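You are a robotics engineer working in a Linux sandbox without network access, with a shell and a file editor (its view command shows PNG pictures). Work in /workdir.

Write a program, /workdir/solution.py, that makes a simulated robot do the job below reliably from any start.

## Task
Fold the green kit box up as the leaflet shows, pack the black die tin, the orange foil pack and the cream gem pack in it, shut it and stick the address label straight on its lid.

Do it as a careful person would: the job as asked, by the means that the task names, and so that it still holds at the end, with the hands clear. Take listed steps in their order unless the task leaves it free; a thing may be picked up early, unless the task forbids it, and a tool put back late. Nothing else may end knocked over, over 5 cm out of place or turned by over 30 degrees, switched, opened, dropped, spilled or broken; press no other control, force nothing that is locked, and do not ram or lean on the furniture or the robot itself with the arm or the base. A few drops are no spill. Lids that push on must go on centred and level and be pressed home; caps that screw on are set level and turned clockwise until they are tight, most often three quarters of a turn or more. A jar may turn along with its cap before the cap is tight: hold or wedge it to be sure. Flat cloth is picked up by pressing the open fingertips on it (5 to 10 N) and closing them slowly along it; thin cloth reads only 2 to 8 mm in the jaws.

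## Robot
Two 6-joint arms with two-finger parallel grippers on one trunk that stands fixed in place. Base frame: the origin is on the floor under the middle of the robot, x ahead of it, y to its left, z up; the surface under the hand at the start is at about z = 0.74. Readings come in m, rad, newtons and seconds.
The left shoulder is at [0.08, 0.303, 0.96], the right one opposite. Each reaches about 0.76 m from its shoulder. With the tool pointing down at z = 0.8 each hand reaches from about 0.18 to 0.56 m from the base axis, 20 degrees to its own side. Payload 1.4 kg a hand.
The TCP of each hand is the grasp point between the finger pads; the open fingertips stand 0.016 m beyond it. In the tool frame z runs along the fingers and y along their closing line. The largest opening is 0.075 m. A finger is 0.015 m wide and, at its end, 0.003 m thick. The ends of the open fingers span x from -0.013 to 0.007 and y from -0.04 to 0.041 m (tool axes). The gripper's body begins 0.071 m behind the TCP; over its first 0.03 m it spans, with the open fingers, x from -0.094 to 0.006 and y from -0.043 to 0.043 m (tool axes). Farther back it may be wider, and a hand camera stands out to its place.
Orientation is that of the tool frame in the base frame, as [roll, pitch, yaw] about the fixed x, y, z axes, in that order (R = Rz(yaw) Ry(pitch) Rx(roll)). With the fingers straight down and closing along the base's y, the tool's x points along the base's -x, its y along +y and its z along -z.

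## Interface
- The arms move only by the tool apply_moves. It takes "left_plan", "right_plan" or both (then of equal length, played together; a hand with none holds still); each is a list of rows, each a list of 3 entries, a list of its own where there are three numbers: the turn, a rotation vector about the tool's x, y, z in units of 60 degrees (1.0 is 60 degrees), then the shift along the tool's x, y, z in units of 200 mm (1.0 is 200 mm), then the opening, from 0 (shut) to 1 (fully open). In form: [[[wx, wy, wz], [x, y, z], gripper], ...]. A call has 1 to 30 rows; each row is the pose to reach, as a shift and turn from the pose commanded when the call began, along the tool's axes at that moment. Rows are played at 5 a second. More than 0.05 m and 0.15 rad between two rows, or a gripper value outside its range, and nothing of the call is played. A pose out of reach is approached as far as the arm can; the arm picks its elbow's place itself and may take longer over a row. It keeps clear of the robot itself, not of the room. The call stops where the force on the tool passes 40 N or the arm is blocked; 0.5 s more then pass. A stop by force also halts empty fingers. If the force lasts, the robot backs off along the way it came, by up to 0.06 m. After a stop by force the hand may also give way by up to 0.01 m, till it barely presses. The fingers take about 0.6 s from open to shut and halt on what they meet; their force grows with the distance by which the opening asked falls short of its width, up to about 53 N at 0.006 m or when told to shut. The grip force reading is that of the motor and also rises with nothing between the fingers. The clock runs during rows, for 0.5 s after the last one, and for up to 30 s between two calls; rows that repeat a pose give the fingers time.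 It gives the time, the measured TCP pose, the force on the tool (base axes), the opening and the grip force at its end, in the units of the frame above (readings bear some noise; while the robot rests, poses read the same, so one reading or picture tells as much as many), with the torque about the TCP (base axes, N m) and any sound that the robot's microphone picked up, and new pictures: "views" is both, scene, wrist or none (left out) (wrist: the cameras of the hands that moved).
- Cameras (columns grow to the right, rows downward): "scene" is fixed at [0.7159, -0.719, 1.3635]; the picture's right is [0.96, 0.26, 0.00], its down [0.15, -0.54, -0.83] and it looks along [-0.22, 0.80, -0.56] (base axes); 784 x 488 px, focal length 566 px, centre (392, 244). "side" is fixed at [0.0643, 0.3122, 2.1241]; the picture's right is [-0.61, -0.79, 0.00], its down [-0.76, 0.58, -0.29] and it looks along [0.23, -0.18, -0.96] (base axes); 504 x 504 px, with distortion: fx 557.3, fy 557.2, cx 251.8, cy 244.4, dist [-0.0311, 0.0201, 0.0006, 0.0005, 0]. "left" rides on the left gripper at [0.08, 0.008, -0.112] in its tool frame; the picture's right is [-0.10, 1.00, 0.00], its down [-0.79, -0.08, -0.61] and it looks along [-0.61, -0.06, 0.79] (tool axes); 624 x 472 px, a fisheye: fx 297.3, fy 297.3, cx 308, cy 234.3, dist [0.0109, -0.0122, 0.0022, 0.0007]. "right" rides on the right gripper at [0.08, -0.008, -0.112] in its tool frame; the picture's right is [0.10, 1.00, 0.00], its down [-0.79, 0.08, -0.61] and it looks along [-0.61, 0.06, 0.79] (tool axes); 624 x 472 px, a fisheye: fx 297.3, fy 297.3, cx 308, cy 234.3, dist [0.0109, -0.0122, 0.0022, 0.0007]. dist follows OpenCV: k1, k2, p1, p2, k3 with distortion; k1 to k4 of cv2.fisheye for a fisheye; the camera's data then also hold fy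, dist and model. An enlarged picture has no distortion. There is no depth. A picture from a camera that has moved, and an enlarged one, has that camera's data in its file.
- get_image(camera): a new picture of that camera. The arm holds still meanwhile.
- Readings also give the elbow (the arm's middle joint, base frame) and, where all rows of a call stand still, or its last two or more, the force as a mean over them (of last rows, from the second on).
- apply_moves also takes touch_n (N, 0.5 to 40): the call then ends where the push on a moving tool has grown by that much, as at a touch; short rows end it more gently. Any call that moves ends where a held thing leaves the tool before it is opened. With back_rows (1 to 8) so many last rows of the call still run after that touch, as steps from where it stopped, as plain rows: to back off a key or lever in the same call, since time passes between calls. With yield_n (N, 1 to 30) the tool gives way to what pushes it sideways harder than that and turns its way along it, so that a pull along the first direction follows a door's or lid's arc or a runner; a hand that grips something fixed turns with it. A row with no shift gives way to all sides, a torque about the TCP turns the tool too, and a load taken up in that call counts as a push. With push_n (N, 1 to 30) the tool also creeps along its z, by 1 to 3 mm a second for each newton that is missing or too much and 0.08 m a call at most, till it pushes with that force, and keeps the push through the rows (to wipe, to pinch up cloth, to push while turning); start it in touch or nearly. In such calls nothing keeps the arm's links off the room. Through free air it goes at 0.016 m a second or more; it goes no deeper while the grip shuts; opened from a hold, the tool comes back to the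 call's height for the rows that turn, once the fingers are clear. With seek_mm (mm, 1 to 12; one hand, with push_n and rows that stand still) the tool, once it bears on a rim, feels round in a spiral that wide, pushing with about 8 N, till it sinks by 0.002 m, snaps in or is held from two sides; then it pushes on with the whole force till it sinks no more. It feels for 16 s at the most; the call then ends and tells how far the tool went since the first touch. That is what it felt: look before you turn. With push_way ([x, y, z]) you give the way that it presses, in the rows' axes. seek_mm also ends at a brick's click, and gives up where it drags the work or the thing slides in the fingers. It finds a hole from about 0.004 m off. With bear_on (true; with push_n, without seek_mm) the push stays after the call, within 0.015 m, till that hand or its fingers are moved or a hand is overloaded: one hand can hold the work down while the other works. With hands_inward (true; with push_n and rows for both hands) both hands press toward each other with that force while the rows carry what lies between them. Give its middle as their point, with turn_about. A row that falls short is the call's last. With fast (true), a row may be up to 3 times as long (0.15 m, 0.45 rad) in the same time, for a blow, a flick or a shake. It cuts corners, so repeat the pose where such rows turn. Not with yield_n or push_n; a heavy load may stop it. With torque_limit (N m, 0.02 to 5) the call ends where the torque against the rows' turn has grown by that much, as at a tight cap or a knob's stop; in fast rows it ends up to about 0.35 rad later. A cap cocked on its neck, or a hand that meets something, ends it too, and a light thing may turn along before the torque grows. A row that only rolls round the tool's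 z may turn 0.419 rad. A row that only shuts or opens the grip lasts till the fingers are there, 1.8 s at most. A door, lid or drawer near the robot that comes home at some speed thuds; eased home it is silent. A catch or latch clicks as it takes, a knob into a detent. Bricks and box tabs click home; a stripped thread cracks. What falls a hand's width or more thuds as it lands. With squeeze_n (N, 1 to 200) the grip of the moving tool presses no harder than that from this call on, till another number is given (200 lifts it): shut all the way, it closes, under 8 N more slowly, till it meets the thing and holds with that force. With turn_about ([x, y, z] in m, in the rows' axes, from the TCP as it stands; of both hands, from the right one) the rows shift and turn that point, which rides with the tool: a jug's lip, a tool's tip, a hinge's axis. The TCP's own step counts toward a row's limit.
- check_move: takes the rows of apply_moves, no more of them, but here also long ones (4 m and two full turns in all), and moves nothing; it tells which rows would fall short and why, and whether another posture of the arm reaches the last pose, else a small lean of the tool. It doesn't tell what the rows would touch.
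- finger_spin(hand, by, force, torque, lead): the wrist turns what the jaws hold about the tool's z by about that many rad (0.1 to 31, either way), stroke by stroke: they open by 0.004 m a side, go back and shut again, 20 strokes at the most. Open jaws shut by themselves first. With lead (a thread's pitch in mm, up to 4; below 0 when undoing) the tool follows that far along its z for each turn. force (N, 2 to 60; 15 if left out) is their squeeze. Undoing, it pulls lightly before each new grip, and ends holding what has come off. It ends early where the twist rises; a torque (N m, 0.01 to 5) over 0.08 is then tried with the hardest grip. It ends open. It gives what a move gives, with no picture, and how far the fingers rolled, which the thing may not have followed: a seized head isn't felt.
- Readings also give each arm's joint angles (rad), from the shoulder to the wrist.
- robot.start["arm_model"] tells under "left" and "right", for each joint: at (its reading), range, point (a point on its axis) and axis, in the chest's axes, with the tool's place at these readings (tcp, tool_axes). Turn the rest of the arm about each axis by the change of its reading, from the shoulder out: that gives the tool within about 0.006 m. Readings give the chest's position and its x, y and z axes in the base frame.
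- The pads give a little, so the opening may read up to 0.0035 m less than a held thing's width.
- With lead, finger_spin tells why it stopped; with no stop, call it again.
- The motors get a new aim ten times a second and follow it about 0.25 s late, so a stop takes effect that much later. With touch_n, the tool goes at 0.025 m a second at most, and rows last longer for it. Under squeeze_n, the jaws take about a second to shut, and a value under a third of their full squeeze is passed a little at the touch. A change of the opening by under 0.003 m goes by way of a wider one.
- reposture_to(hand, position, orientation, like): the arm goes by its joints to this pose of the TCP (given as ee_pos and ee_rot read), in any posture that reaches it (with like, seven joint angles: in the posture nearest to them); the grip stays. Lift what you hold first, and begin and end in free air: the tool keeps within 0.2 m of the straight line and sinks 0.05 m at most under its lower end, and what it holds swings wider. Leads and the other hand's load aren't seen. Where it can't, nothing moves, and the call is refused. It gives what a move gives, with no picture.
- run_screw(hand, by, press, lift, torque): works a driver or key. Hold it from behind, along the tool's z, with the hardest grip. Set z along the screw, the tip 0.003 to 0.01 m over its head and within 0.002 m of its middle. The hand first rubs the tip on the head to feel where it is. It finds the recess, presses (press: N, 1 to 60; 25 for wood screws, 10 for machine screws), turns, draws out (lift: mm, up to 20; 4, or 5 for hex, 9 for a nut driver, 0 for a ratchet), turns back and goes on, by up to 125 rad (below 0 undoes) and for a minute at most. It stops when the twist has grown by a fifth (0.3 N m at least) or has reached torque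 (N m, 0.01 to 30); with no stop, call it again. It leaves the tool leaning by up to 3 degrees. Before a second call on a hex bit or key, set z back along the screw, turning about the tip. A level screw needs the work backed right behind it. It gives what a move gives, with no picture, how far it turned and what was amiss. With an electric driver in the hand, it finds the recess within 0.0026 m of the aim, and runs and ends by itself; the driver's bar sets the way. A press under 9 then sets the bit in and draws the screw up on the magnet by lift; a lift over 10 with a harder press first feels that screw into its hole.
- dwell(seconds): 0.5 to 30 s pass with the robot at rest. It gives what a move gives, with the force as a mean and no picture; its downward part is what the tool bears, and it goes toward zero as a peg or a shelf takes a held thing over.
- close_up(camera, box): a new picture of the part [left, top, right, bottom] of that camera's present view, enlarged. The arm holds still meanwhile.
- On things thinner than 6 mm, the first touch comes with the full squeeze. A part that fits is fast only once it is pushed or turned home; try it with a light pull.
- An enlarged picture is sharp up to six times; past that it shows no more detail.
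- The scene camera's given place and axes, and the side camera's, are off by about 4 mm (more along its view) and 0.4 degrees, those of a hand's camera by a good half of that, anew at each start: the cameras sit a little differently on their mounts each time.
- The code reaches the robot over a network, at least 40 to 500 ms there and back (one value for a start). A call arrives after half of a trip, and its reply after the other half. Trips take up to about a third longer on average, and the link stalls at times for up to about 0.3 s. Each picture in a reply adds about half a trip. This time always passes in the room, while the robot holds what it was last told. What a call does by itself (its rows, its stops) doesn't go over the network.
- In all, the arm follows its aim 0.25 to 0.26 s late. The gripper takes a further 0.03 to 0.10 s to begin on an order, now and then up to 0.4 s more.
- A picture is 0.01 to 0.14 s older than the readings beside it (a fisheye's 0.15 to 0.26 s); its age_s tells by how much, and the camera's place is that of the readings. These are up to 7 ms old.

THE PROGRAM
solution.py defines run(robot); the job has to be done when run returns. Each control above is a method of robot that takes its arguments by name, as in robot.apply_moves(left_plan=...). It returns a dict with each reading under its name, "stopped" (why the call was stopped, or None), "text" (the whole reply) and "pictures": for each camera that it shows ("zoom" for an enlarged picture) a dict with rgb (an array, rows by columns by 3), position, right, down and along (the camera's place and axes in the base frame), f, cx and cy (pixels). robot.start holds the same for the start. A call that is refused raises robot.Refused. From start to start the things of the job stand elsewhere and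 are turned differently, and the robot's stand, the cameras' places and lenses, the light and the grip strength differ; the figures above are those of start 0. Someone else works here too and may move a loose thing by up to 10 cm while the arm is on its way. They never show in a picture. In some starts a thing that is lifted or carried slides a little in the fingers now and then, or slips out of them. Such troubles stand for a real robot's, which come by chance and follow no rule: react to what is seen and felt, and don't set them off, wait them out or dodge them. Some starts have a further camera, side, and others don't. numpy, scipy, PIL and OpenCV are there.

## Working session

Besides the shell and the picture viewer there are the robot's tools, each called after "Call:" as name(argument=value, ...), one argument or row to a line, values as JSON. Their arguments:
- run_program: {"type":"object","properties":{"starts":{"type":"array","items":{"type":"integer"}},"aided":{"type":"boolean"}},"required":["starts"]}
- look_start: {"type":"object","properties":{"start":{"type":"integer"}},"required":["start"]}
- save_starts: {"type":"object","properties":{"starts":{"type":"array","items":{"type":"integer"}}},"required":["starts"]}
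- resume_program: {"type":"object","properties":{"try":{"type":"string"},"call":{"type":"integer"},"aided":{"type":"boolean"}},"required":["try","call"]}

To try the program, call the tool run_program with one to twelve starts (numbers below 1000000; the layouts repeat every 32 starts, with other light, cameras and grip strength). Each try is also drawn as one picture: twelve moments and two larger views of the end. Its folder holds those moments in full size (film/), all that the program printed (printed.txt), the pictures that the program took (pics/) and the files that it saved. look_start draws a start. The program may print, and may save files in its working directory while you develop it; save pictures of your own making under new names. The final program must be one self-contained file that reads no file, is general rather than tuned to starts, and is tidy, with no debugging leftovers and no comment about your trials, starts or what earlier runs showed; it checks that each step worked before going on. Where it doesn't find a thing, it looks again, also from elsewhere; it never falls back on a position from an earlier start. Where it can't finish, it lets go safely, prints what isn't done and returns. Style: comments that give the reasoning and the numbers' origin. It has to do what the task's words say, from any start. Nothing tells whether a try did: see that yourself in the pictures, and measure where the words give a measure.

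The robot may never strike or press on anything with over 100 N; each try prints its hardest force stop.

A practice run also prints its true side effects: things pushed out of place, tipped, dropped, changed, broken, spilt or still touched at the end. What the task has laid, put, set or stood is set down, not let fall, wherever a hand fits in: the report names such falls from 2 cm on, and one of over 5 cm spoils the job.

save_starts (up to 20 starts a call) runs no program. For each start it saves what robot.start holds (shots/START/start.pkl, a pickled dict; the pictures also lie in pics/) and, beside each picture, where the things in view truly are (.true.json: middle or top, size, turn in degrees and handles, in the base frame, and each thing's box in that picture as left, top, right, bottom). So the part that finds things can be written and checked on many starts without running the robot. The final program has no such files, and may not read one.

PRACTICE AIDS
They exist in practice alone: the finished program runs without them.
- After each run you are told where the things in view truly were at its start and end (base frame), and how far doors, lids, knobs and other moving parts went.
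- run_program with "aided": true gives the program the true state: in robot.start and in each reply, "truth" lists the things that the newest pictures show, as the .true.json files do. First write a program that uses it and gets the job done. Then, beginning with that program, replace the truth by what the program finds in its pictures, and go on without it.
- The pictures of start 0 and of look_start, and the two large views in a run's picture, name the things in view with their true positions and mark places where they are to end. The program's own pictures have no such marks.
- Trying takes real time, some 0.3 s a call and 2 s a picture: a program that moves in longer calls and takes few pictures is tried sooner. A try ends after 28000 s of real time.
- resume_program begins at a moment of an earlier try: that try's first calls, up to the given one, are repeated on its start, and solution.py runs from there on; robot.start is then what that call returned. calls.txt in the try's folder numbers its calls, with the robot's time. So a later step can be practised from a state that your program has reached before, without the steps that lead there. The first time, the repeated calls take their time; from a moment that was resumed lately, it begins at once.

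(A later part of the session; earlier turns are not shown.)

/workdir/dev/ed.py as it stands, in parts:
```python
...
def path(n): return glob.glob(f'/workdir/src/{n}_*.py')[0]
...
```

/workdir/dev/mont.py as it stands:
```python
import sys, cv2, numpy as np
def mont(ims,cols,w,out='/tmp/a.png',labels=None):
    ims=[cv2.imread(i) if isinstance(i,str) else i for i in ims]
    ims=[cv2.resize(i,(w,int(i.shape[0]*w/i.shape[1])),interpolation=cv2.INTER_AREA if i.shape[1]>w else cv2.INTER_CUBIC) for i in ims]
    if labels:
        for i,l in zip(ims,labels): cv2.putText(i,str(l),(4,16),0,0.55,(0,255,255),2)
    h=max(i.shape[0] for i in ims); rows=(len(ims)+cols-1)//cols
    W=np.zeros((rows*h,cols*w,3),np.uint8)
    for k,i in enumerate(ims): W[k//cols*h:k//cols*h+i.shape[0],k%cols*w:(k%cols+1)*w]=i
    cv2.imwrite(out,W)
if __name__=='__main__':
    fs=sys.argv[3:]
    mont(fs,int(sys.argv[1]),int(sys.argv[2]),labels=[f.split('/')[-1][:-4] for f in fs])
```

View /workdir/runs/107_start155/film.png

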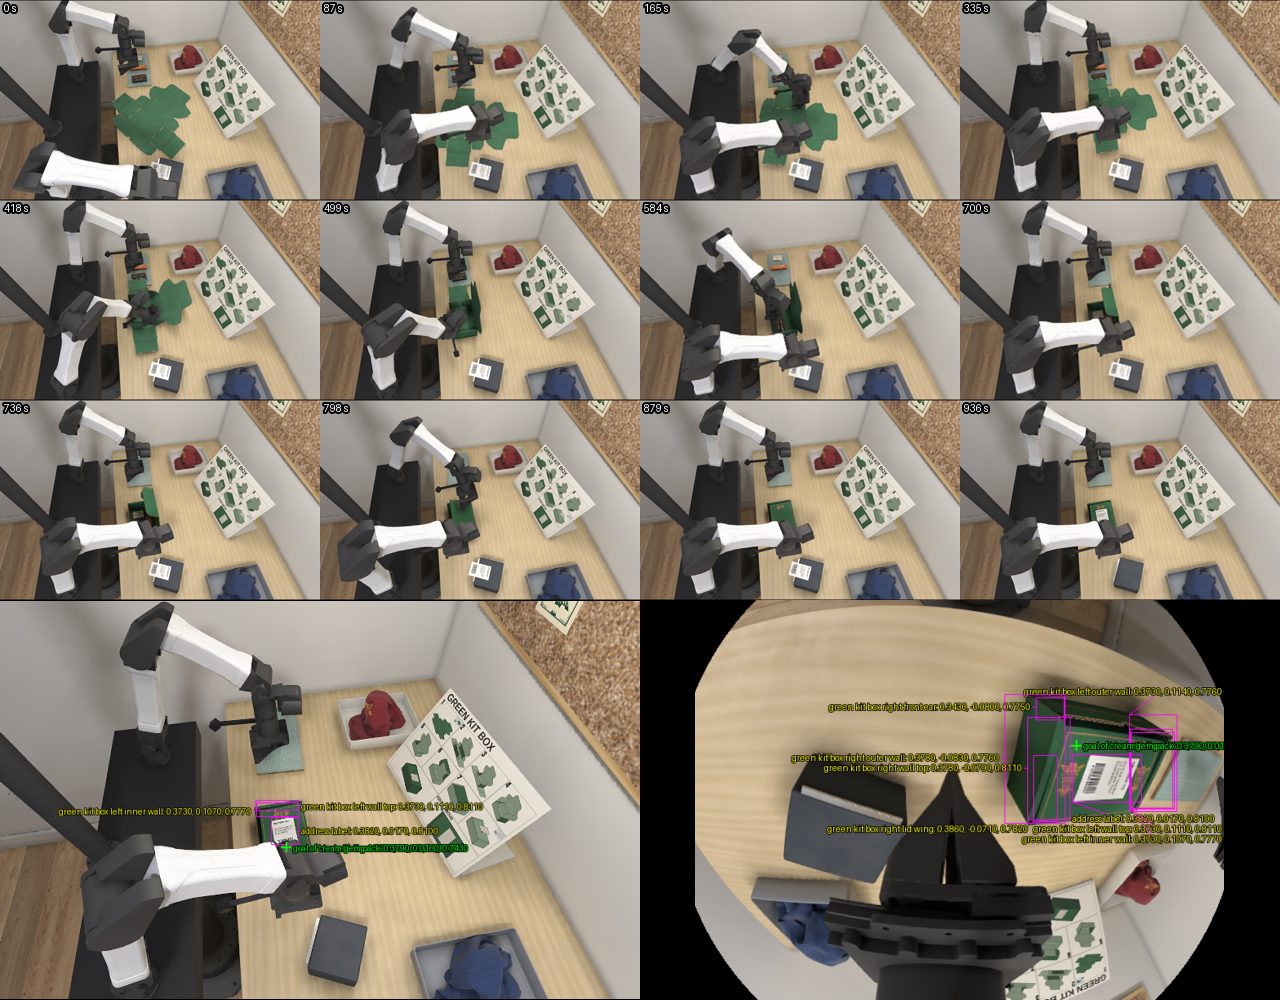

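View /workdir/runs/107_start135/film.png

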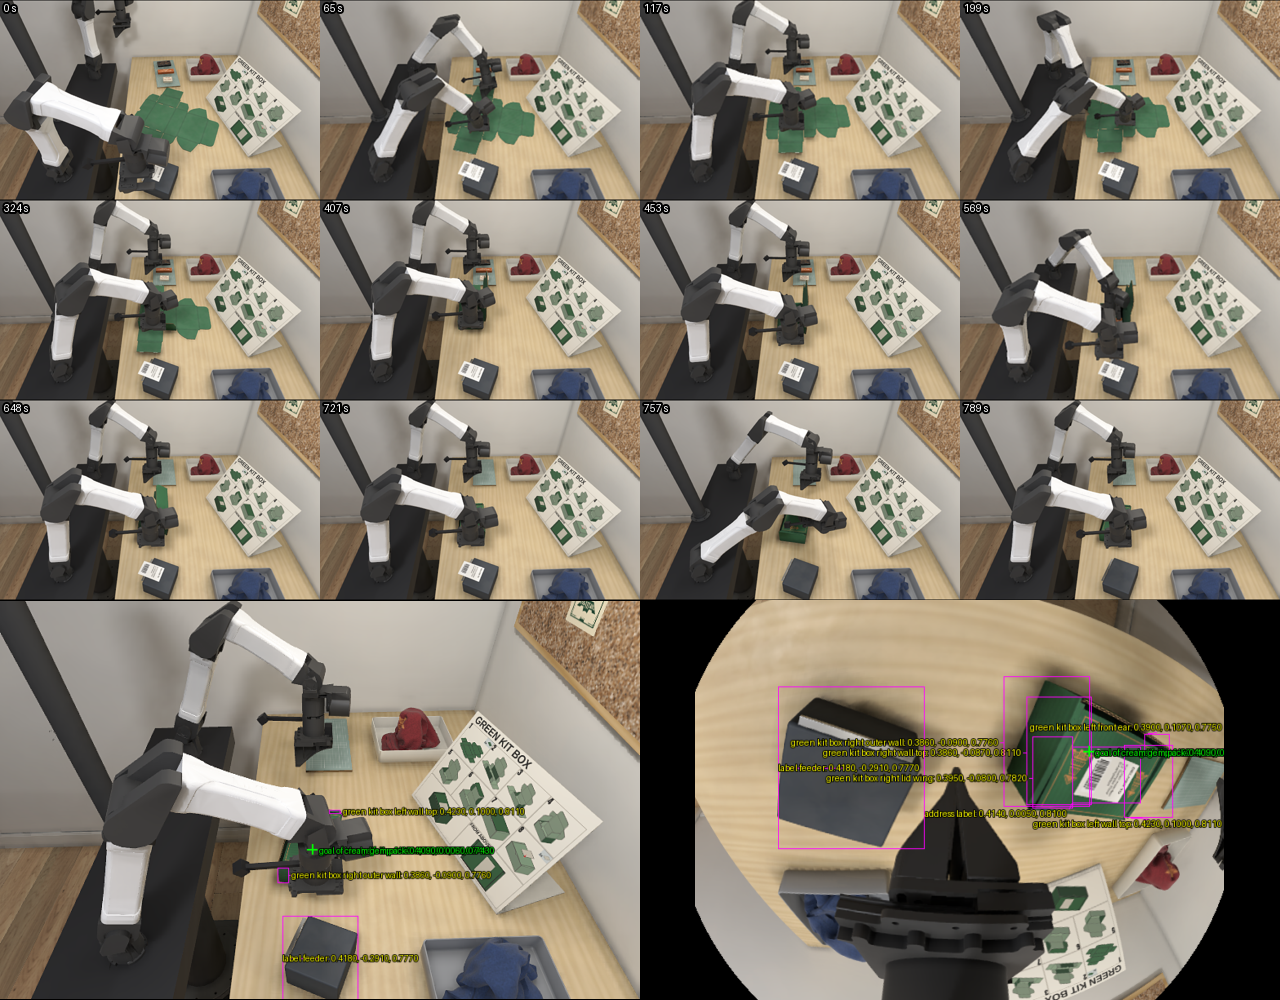

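```bash
cd /workdir && grep -n -i "stop" runs/107_start155/calls.txt | head -40; head -5 runs/107_start155/calls.txt; ls runs/107_start155/pics | wc -l; ls runs/107_start155/pics | tail -30
```

```text
1 2.3 s apply_moves
2 3.2 s reposture_to
3 4.1 s reposture_to
4 5.2 s dwell
5 5.4 s get_image
374
563_right.json
563_right.png
566_right.json
566_right.png
570_right.json
570_right.png
578_left.json
578_left.png
579_right.json
579_right.png
580_scene.json
580_scene.png
583_right.json
583_right.png
590_left.json
590_left.png
591_scene.json
591_scene.png
611_left.json
611_left.png
612_right.json
612_right.png
613_scene.json
613_scene.png
614_left.json
614_left.png
615_right.json
615_right.png
616_scene.json
616_scene.png
```

```bash
cd /workdir && python - <<'E'
import glob,cv2,sys
sys.path.insert(0,'dev')
from mont import mont
ims=[];labs=[]
for s in [155,146]+list(range(130,140)):
    f=sorted(glob.glob(f'runs/107_start{s}/pics/*_right.png'))[-1]
    im=cv2.imread(f)
    ims.append(im[60:330,300:624]);labs.append(f'{s} '+f.split('/')[-1][:-4])
mont(ims,4,440,'/tmp/a.png',labs)
ims=[];labs=[]
for s in [155,146]+list(range(130,140)):
    f=sorted(glob.glob(f'runs/107_start{s}/pics/*_left.png'))[-1]
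    im=cv2.imread(f)
    ims.append(im[60:330,0:324]);labs.append(f'{s} '+f.split('/')[-1][:-4])
mont(ims,4,440,'/tmp/b.png',labs)
E
for s in 131 132 155 135; do echo $s; ls runs/107_start$s/film | tr '\n' ' '; echo; done; grep -n "^def " solution.py | tr '\n' ';' | cut -c1-6000
```

```text
131
00_0s.png 01_58s.png 02_112s.png 03_204s.png 04_339s.png 05_451s.png 06_520s.png 07_664s.png 08_773s.png 09_878s.png 10_924s.png 11_969s.png 
132
00_0s.png 01_41s.png 02_120s.png 03_173s.png 04_293s.png 05_382s.png 06_455s.png 07_520s.png 08_606s.png 09_669s.png 10_761s.png 11_762s.png 
155
00_0s.png 01_87s.png 02_165s.png 03_335s.png 04_418s.png 05_499s.png 06_584s.png 07_700s.png 08_736s.png 09_798s.png 10_879s.png 11_936s.png 
135
00_0s.png 01_65s.png 02_117s.png 03_199s.png 04_324s.png 05_407s.png 06_453s.png 07_569s.png 08_648s.png 09_721s.png 10_757s.png 11_789s.png 
37:def sin(angle):;41:def cos(angle):;45:def atan(y, x):;49:def wrap(angle):;53:def norm(v):;57:def unit(v):;62:def rotation(vector):;66:def rotation_vector(matrix):;70:def pose(matrix=np.eye(3), place=(0, 0, 0)):;76:def flat_pose(x, y, yaw, z=0):;80:def yaw_of(frame):;84:def inverse(frame):;88:def carry(frame, points):;92:def twist(step, about=np.zeros(3)):;98:def difference(a, b):;104:def grid(xs, ys, z=0):;143:def camera_pose(picture):;440:def tints(colours):;446:def is_card(colours):;451:def is_wood(colours):;456:def is_label(colours):;461:def is_ground(colours):;466:def is_dull(colours):;471:def is_lining(colours):;476:def is_tin(colours):;481:def is_foil(colours):;485:def is_gem(colours):;808:def mirrored(half):;812:def slab(length, width, thickness, *colours):;817:def address_label():;823:def sided(side, name):;827:def side_wall(side, *angles):;831:def kit_box():;876:def aim(frame, place, lean=(0, 0), camera=NEAR,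 width=0, point=TIP, force=(0, 0, 0)):;889:def fingertip(camera, way, width, x=0):;894:def resistance(angle, span, lever):;1713:def kit_goods():;2270:def run(robot):;
```

View /tmp/a.png

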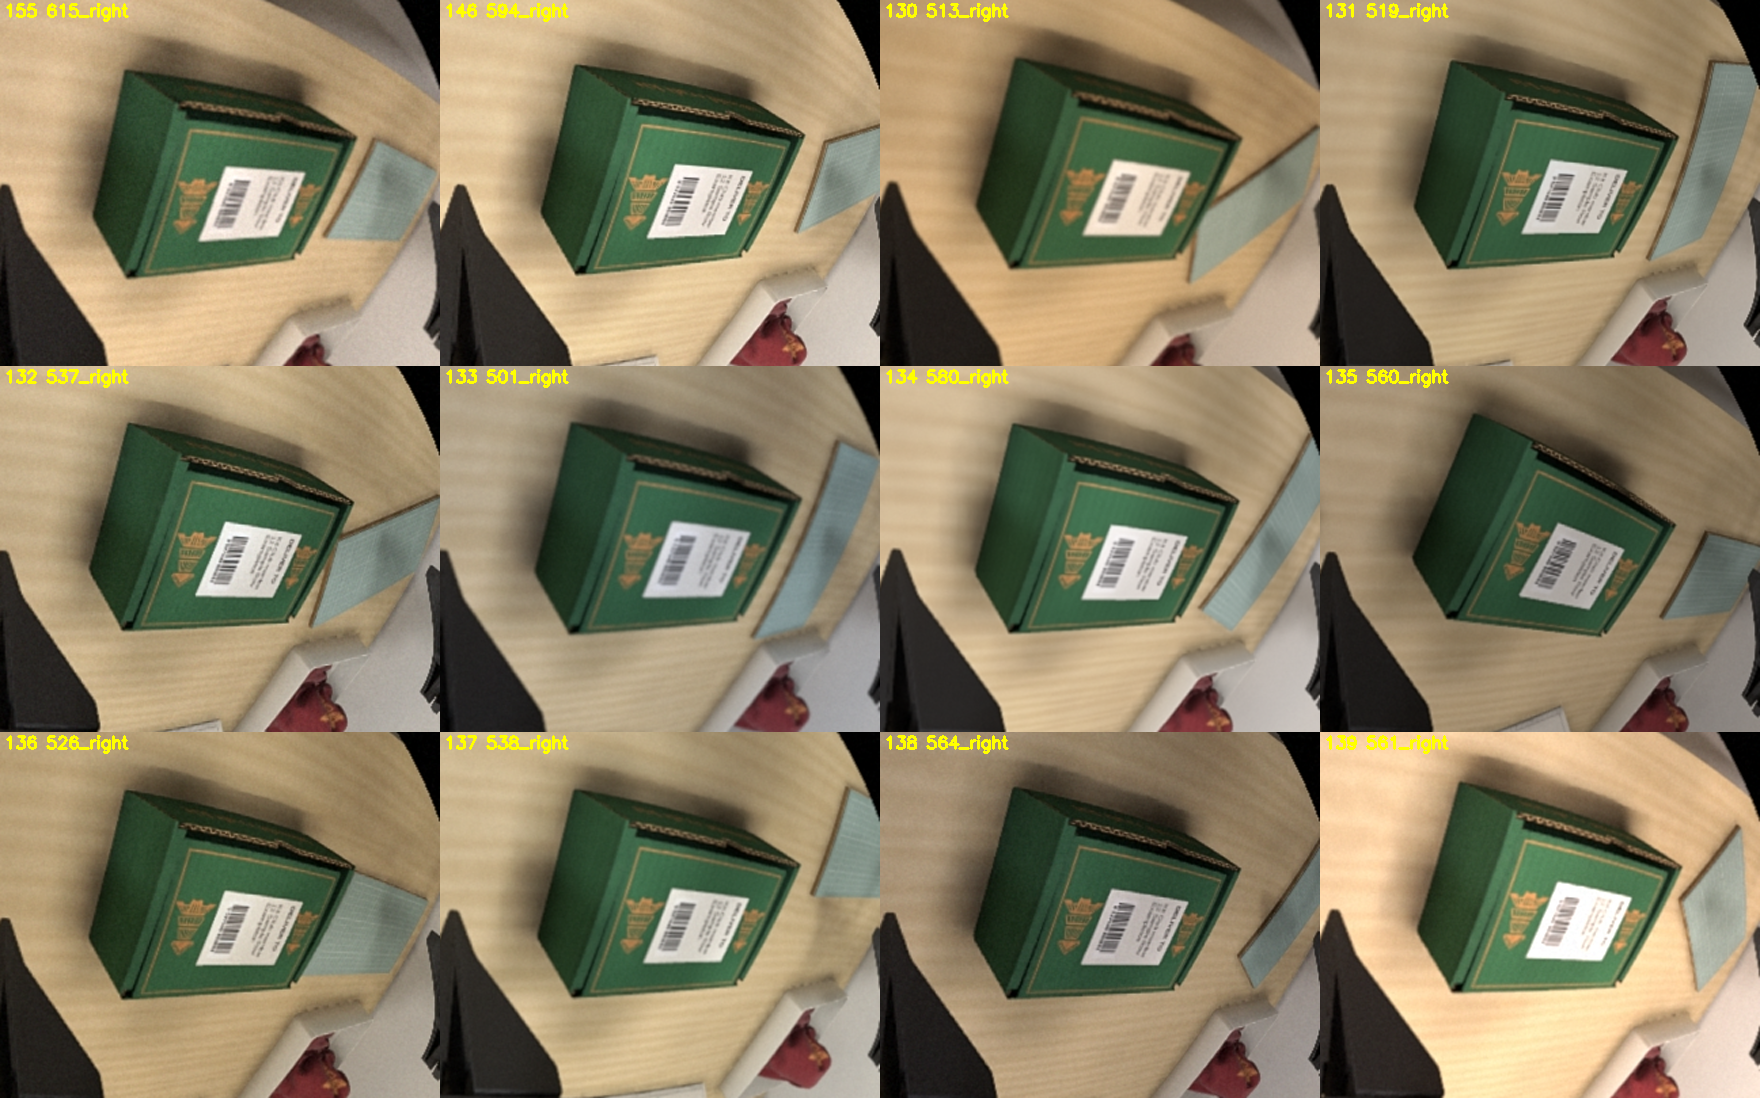

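View /tmp/b.png

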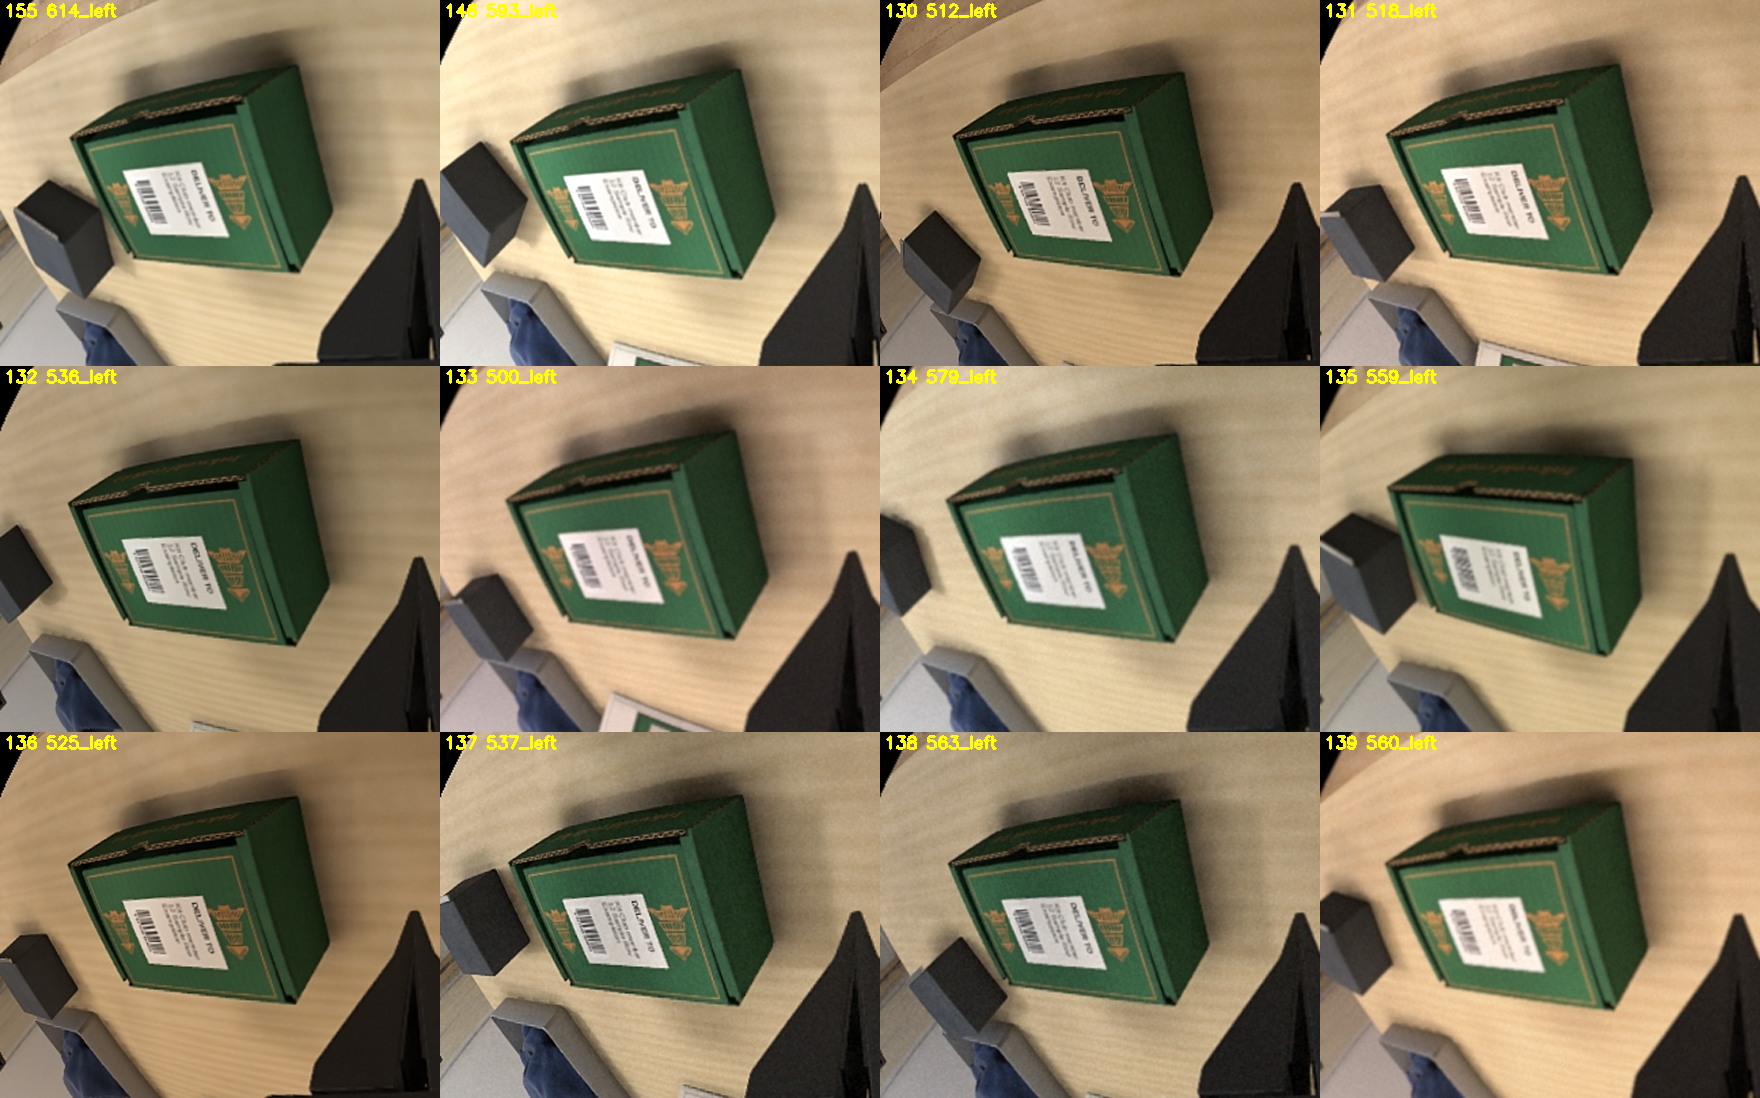

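```bash
cd /workdir && python - <<'E'
import glob,cv2,sys,re
sys.path.insert(0,'dev')
from mont import mont
ims=[];labs=[]
for s,t0,t1 in [(155,610,700),(131,640,760),(132,500,590),(135,560,640)]:
    T={int(l.split()[0]):float(l.split()[1]) for l in open(f'runs/107_start{s}/calls.txt') if l.split()[0].isdigit()}
    fs=[f for f in sorted(glob.glob(f'runs/107_start{s}/pics/*.png')) if 'scene' not in f and 'side' not in f and t0<=T.get(int(f.split('/')[-1][:3]),-1)<=t1]
    print(s,[(f.split('/')[-1],T[int(f.split('/')[-1][:3])]) for f in fs])
    fs=[f for f in fs if 'right' in f]
    idx=[round(i*(len(fs)-1)/3) for i in range(4)]
    for i in idx:
        f=fs[i]
        ims.append(cv2.imread(f)[0:360,120:624]);labs.append(f'{s} '+f.split('/')[-1][:-4])
mont(ims,4,460,'/tmp/a.png',labs)
E
```

```text
155 [('388_left.png', 614.0), ('391_left.png', 618.6), ('396_left.png', 626.8), ('399_left.png', 631.7), ('407_left.png', 646.0), ('408_right.png', 646.9), ('412_left.png', 651.5), ('415_left.png', 656.2), ('420_left.png', 663.0), ('423_left.png', 664.6), ('431_left.png', 686.8), ('432_right.png', 688.5)]
131 [('320_left.png', 645.2), ('323_left.png', 651.2), ('328_left.png', 660.6), ('333_left.png', 670.9), ('340_left.png', 681.9), ('341_right.png', 682.4), ('345_left.png', 689.8), ('348_left.png', 697.5), ('351_left.png', 702.1), ('356_left.png', 709.7), ('361_left.png', 718.7), ('368_left.png', 735.1), ('369_right.png', 737.1), ('373_left.png', 753.1), ('376_left.png', 759.9)]
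132 [('339_left.png', 504.4), ('340_right.png', 506.6), ('345_left.png', 516.2), ('348_left.png', 518.8), ('353_left.png', 525.7), ('356_left.png', 526.0), ('364_left.png', 542.0), ('365_right.png', 543.0), ('369_left.png', 555.9), ('372_left.png', 558.0), ('377_left.png', 565.1), ('380_left.png', 565.4), ('388_left.png', 578.1), ('389_right.png', 582.7)]
135 [('383_left.png', 564.3), ('386_left.png', 566.4), ('391_left.png', 573.4), ('394_left.png', 574.6), ('402_left.png', 586.2), ('403_right.png', 587.4), ('407_left.png', 596.1), ('410_left.png', 608.6), ('415_left.png', 616.3), ('419_left.png', 623.6), ('427_left.png', 634.0), ('428_right.png', 635.1)]
```

View /tmp/a.png

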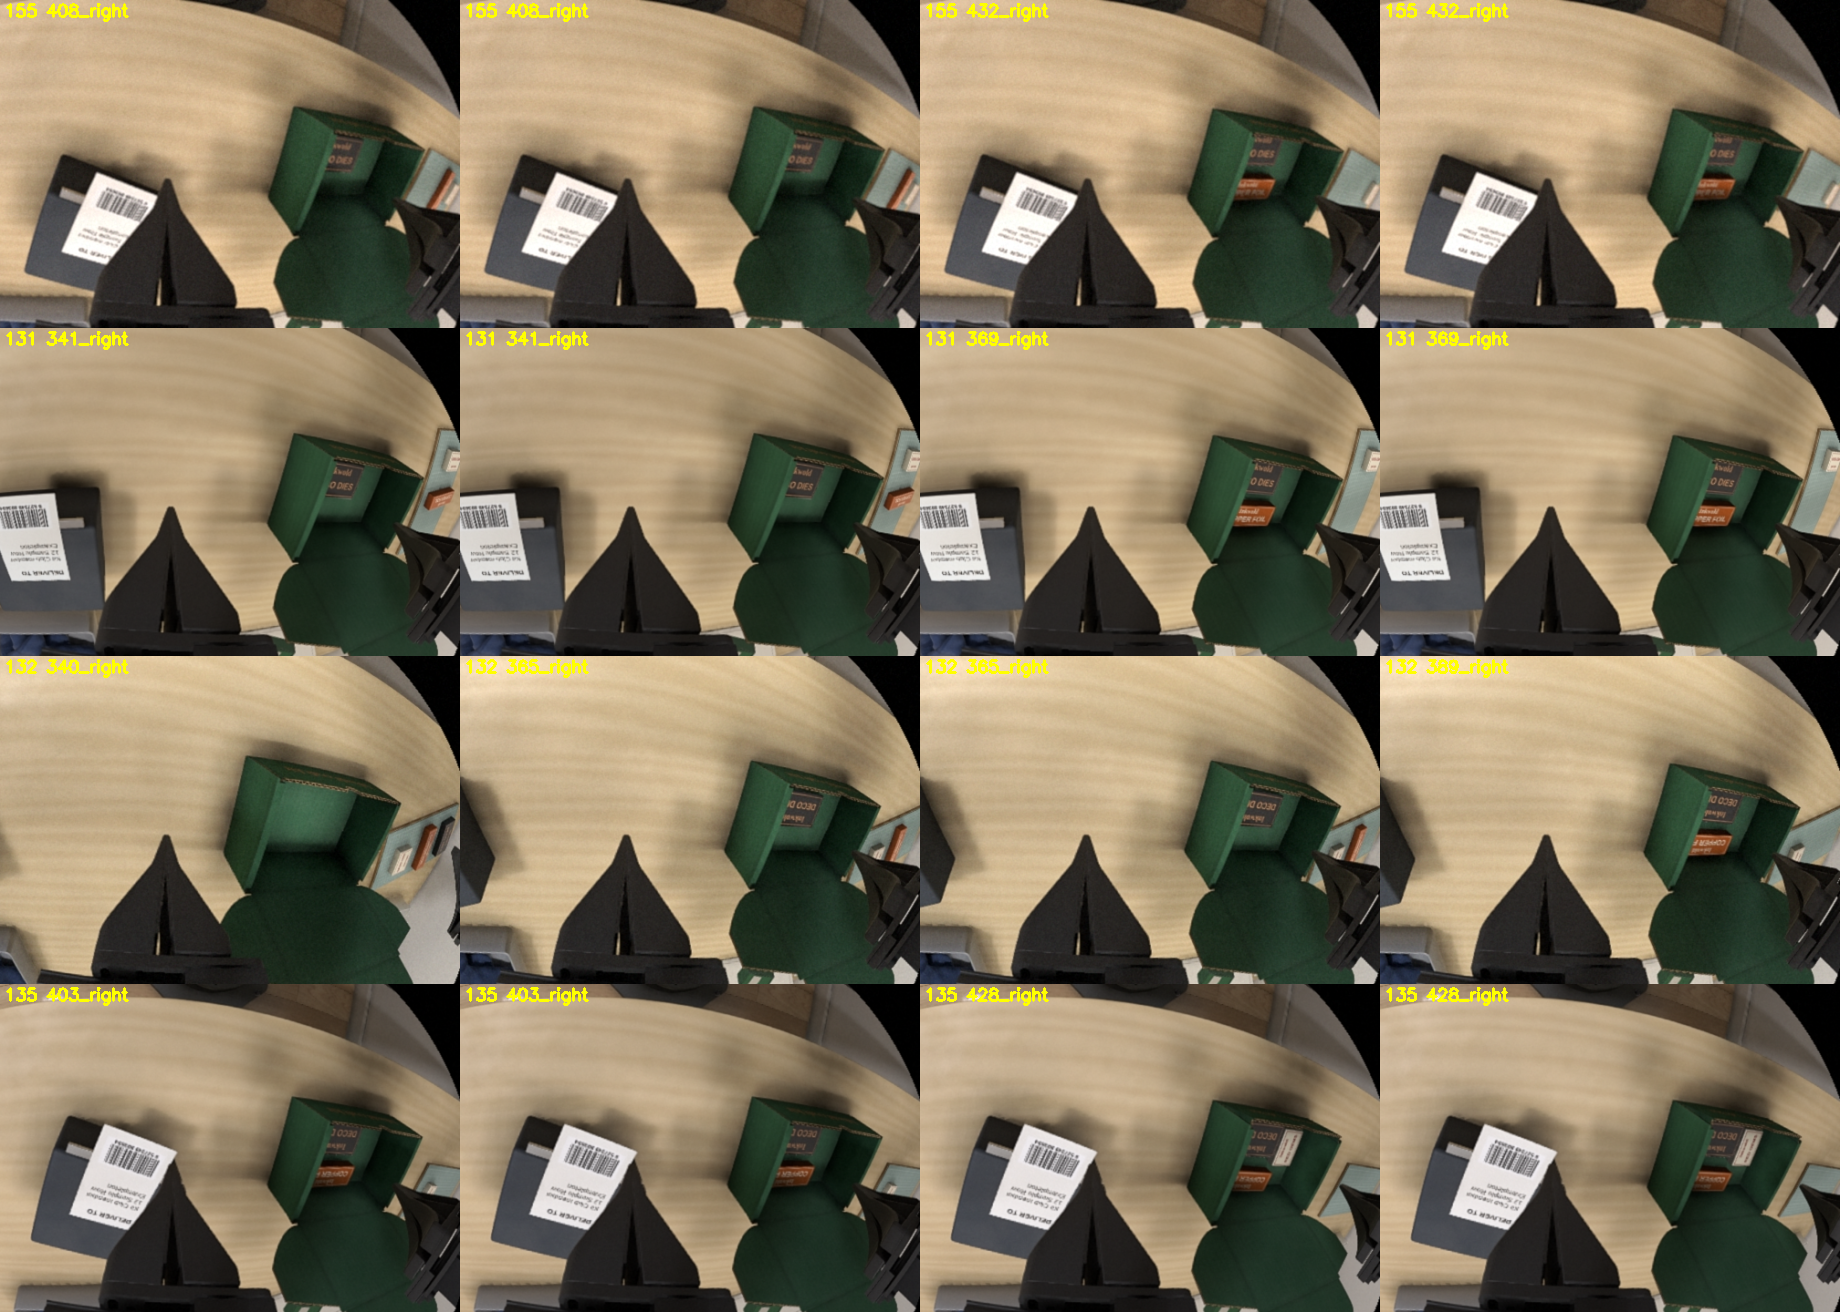

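```bash
cd /workdir && python - <<'E'
import glob,cv2,sys,re
sys.path.insert(0,'dev')
from mont import mont
ims=[];labs=[]
for s,n in [(155,432),(131,369),(132,389)]:
    fs=[f for f in sorted(glob.glob(f'runs/107_start{s}/pics/*_right.png')) if int(f.split('/')[-1][:3])>n]
    f=fs[0]
    ims.append(cv2.imread(f)[60:330,330:624]);labs.append(f'{s} '+f.split('/')[-1][:-4])
mont(ims,3,560,'/tmp/a.png',labs)
T={int(l.split()[0]):float(l.split()[1]) for l in open('runs/107_start135/calls.txt') if l.split()[0].isdigit()}
fs=[f for f in sorted(glob.glob('runs/107_start135/pics/*_left.png')) if 330<=int(f.split('/')[-1][:3])<=382]
print([(f.split('/')[-1],T[int(f.split('/')[-1][:3])]) for f in fs])
mont(fs[-12:],4,460,'/tmp/b.png',[f.split('/')[-1] for f in fs[-12:]])
E
```

```text
[('332_left.png', 489.3), ('338_left.png', 499.1), ('341_left.png', 501.8), ('346_left.png', 506.7), ('352_left.png', 516.6), ('356_left.png', 521.6), ('359_left.png', 523.7), ('362_left.png', 529.9), ('367_left.png', 538.2), ('370_left.png', 539.5), ('378_left.png', 553.5)]
```

View /tmp/a.png

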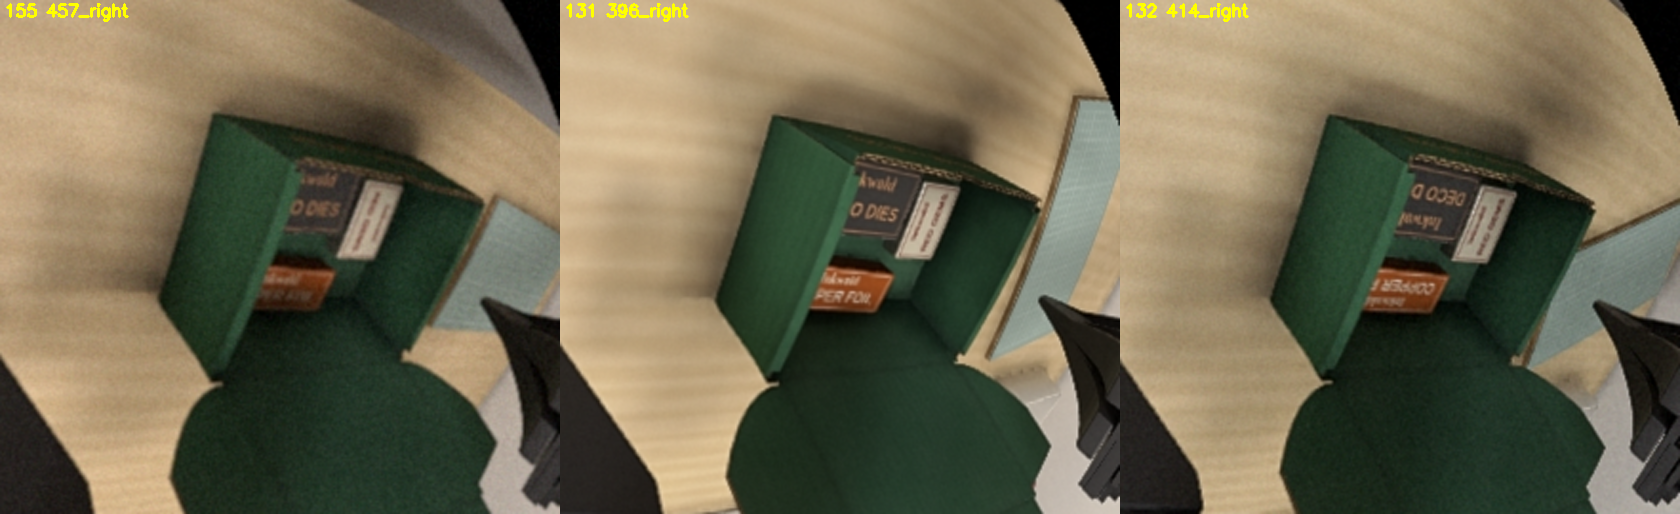

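View /tmp/b.png

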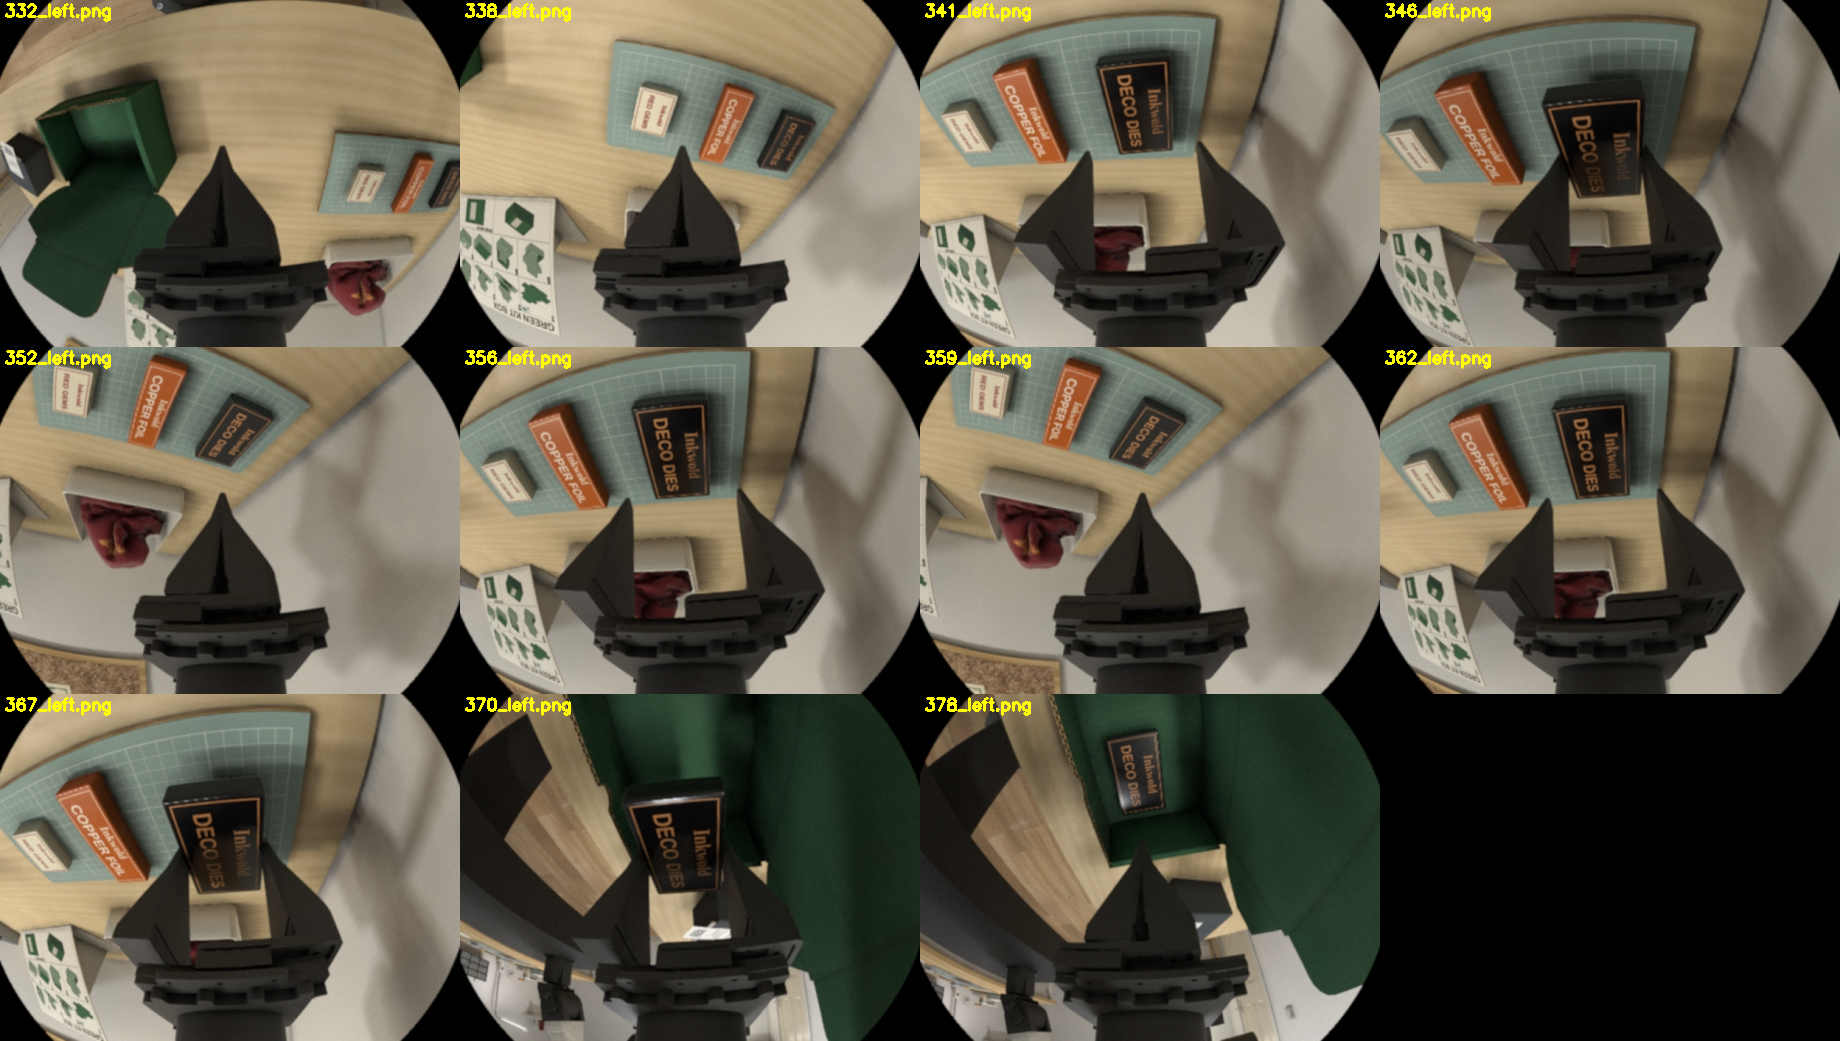

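```bash
cd /workdir && python -m py_compile solution.py && echo compiles; grep -n -E "^import|^from" solution.py; echo ---; grep -n -i -E "open\(|pickle|imread|imwrite|truth|debug|todo|np\.load|np\.save|\btrial|earlier run|start [0-9]" solution.py; echo ---; grep -n "print(" solution.py; echo ---; sed -n 1,36p solution.py; sed -n 2215,2271p solution.py
```

```text
compiles
13:import re
14:from contextlib import suppress
16:import cv2
17:import numpy as np
---
136:# What separates an arm's readings from the truth, and how large each part may be expected to
198:        return self.truth(self.reading)
255:    def truth(self, reading):
1097:            arm.goal = Goal(arm.truth(arm.command), arm.goal.width)
---
1298:                print(f'Trouble with the {name}: {reason}.')
1739:                print(f'Trouble with the {good.name}: {reason}.')
2254:                print(f'Done: {name}.')
2257:                print(f'Stopped: {reason}.')
2258:                print('Not done:', '; '.join(what for what, _ in steps[done:]))
2261:        print('The box is folded, packed, shut and labelled.')
2267:            print(f'The hands could not be drawn clear: {reason}.')
---
"""Fold the green kit box, pack its three goods, shut it and label its lid.

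Lengths are in mm, angles in degrees and forces in N. The world is the robot's base frame
with z counted from the table top. The box's own frame has its origin in the middle of its
floor, x along its length and y toward its lid; the box is worked with its lid away from the
robot, so that its x points to the robot's right.

The arms are soft and their readings are some degrees off, so the program first measures both
arms against the flat blank. From then on a model of the box, a tree of panels and creases, is
fitted to the pictures after every step: it says where the box has drifted and whether the
step took.
"""
import re
from contextlib import suppress

import cv2
import numpy as np

TABLE = 740.0  # height of the table top in the base frame
X, Y, Z = np.eye(3)


class Unfinished(Exception):
    """A step cannot be done; the text says which."""


class Blocked(Unfinished):
    """A move was stopped by force, or a pose is out of reach."""


class Dropped(Unfinished):
    """What a hand carried has left its fingers."""


# ---------------------------------------------------------------------------- geometry

            self.rest()
            if self.label_lies_flat():
                return
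        raise Unfinished('the label does not lie flat and straight on the lid')

    def press_label(self, x, y):
        arm = self.left
        goal = self.at(carry(LID_MIDDLE, (x, y, 0)), (-20, 0))
        self.go({arm: self.travel(arm, goal.shifted(Z * 20), 92)})
        with suppress(Blocked):  # a stop by force has pressed it too
            self.go({arm: [goal.shifted(Z * 3), goal.but(force=-Z * 9)]}, step=6, rest=2)

    def label_lies_flat(self):
        label, lid = self.label, self.box.place @ LID_MIDDLE
        label.place = lid
        label.angles.update(middle=0, free=0)
        share, _, _ = label.fit(self.views(), np.array([4, 1, 5, 6, 6, 1]), {'middle': 4, 'free': 4})
        off = difference(lid, label.place)
        return share > 0.6 and norm(off[:3]) < 6 and norm(off[3:]) < 15


class Job(Labelling):
    """The whole job, in the leaflet's order."""

    def work(self):
        steps = [('find the blank', self.survey),
                 ('turn it to face the robot', self.place_blank),
                 ('lift the edges of its sides', self.prise_sides),
                 ('raise the front wall', self.raise_front_wall),
                 ('turn in the ears', self.turn_in_ears),
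                 ('raise the back wall and lock the right side', self.lock_right),
                 ('lock the left side', self.lock_left),
                 ('pack the goods', self.pack_goods),
                 ('fold the flap and the wings', self.prepare_lid),
                 ('shut the lid', self.shut_lid),
                 ('stick the label on', self.stick_label)]
        for done, (name, step) in enumerate(steps):
            try:
                step()
                print(f'Done: {name}.')
            # A ValueError comes from a fit or a map for which the pictures gave nothing.
            except (Unfinished, ValueError, self.rig.robot.Refused) as reason:
                print(f'Stopped: {reason}.')
                print('Not done:', '; '.join(what for what, _ in steps[done:]))
                self.give_up()
                return
        print('The box is folded, packed, shut and labelled.')

    def give_up(self):
        try:
            self.back_off()
        except (Unfinished, self.rig.robot.Refused) as reason:
            print(f'The hands could not be drawn clear: {reason}.')


def run(robot):
    Job(robot).work()
```

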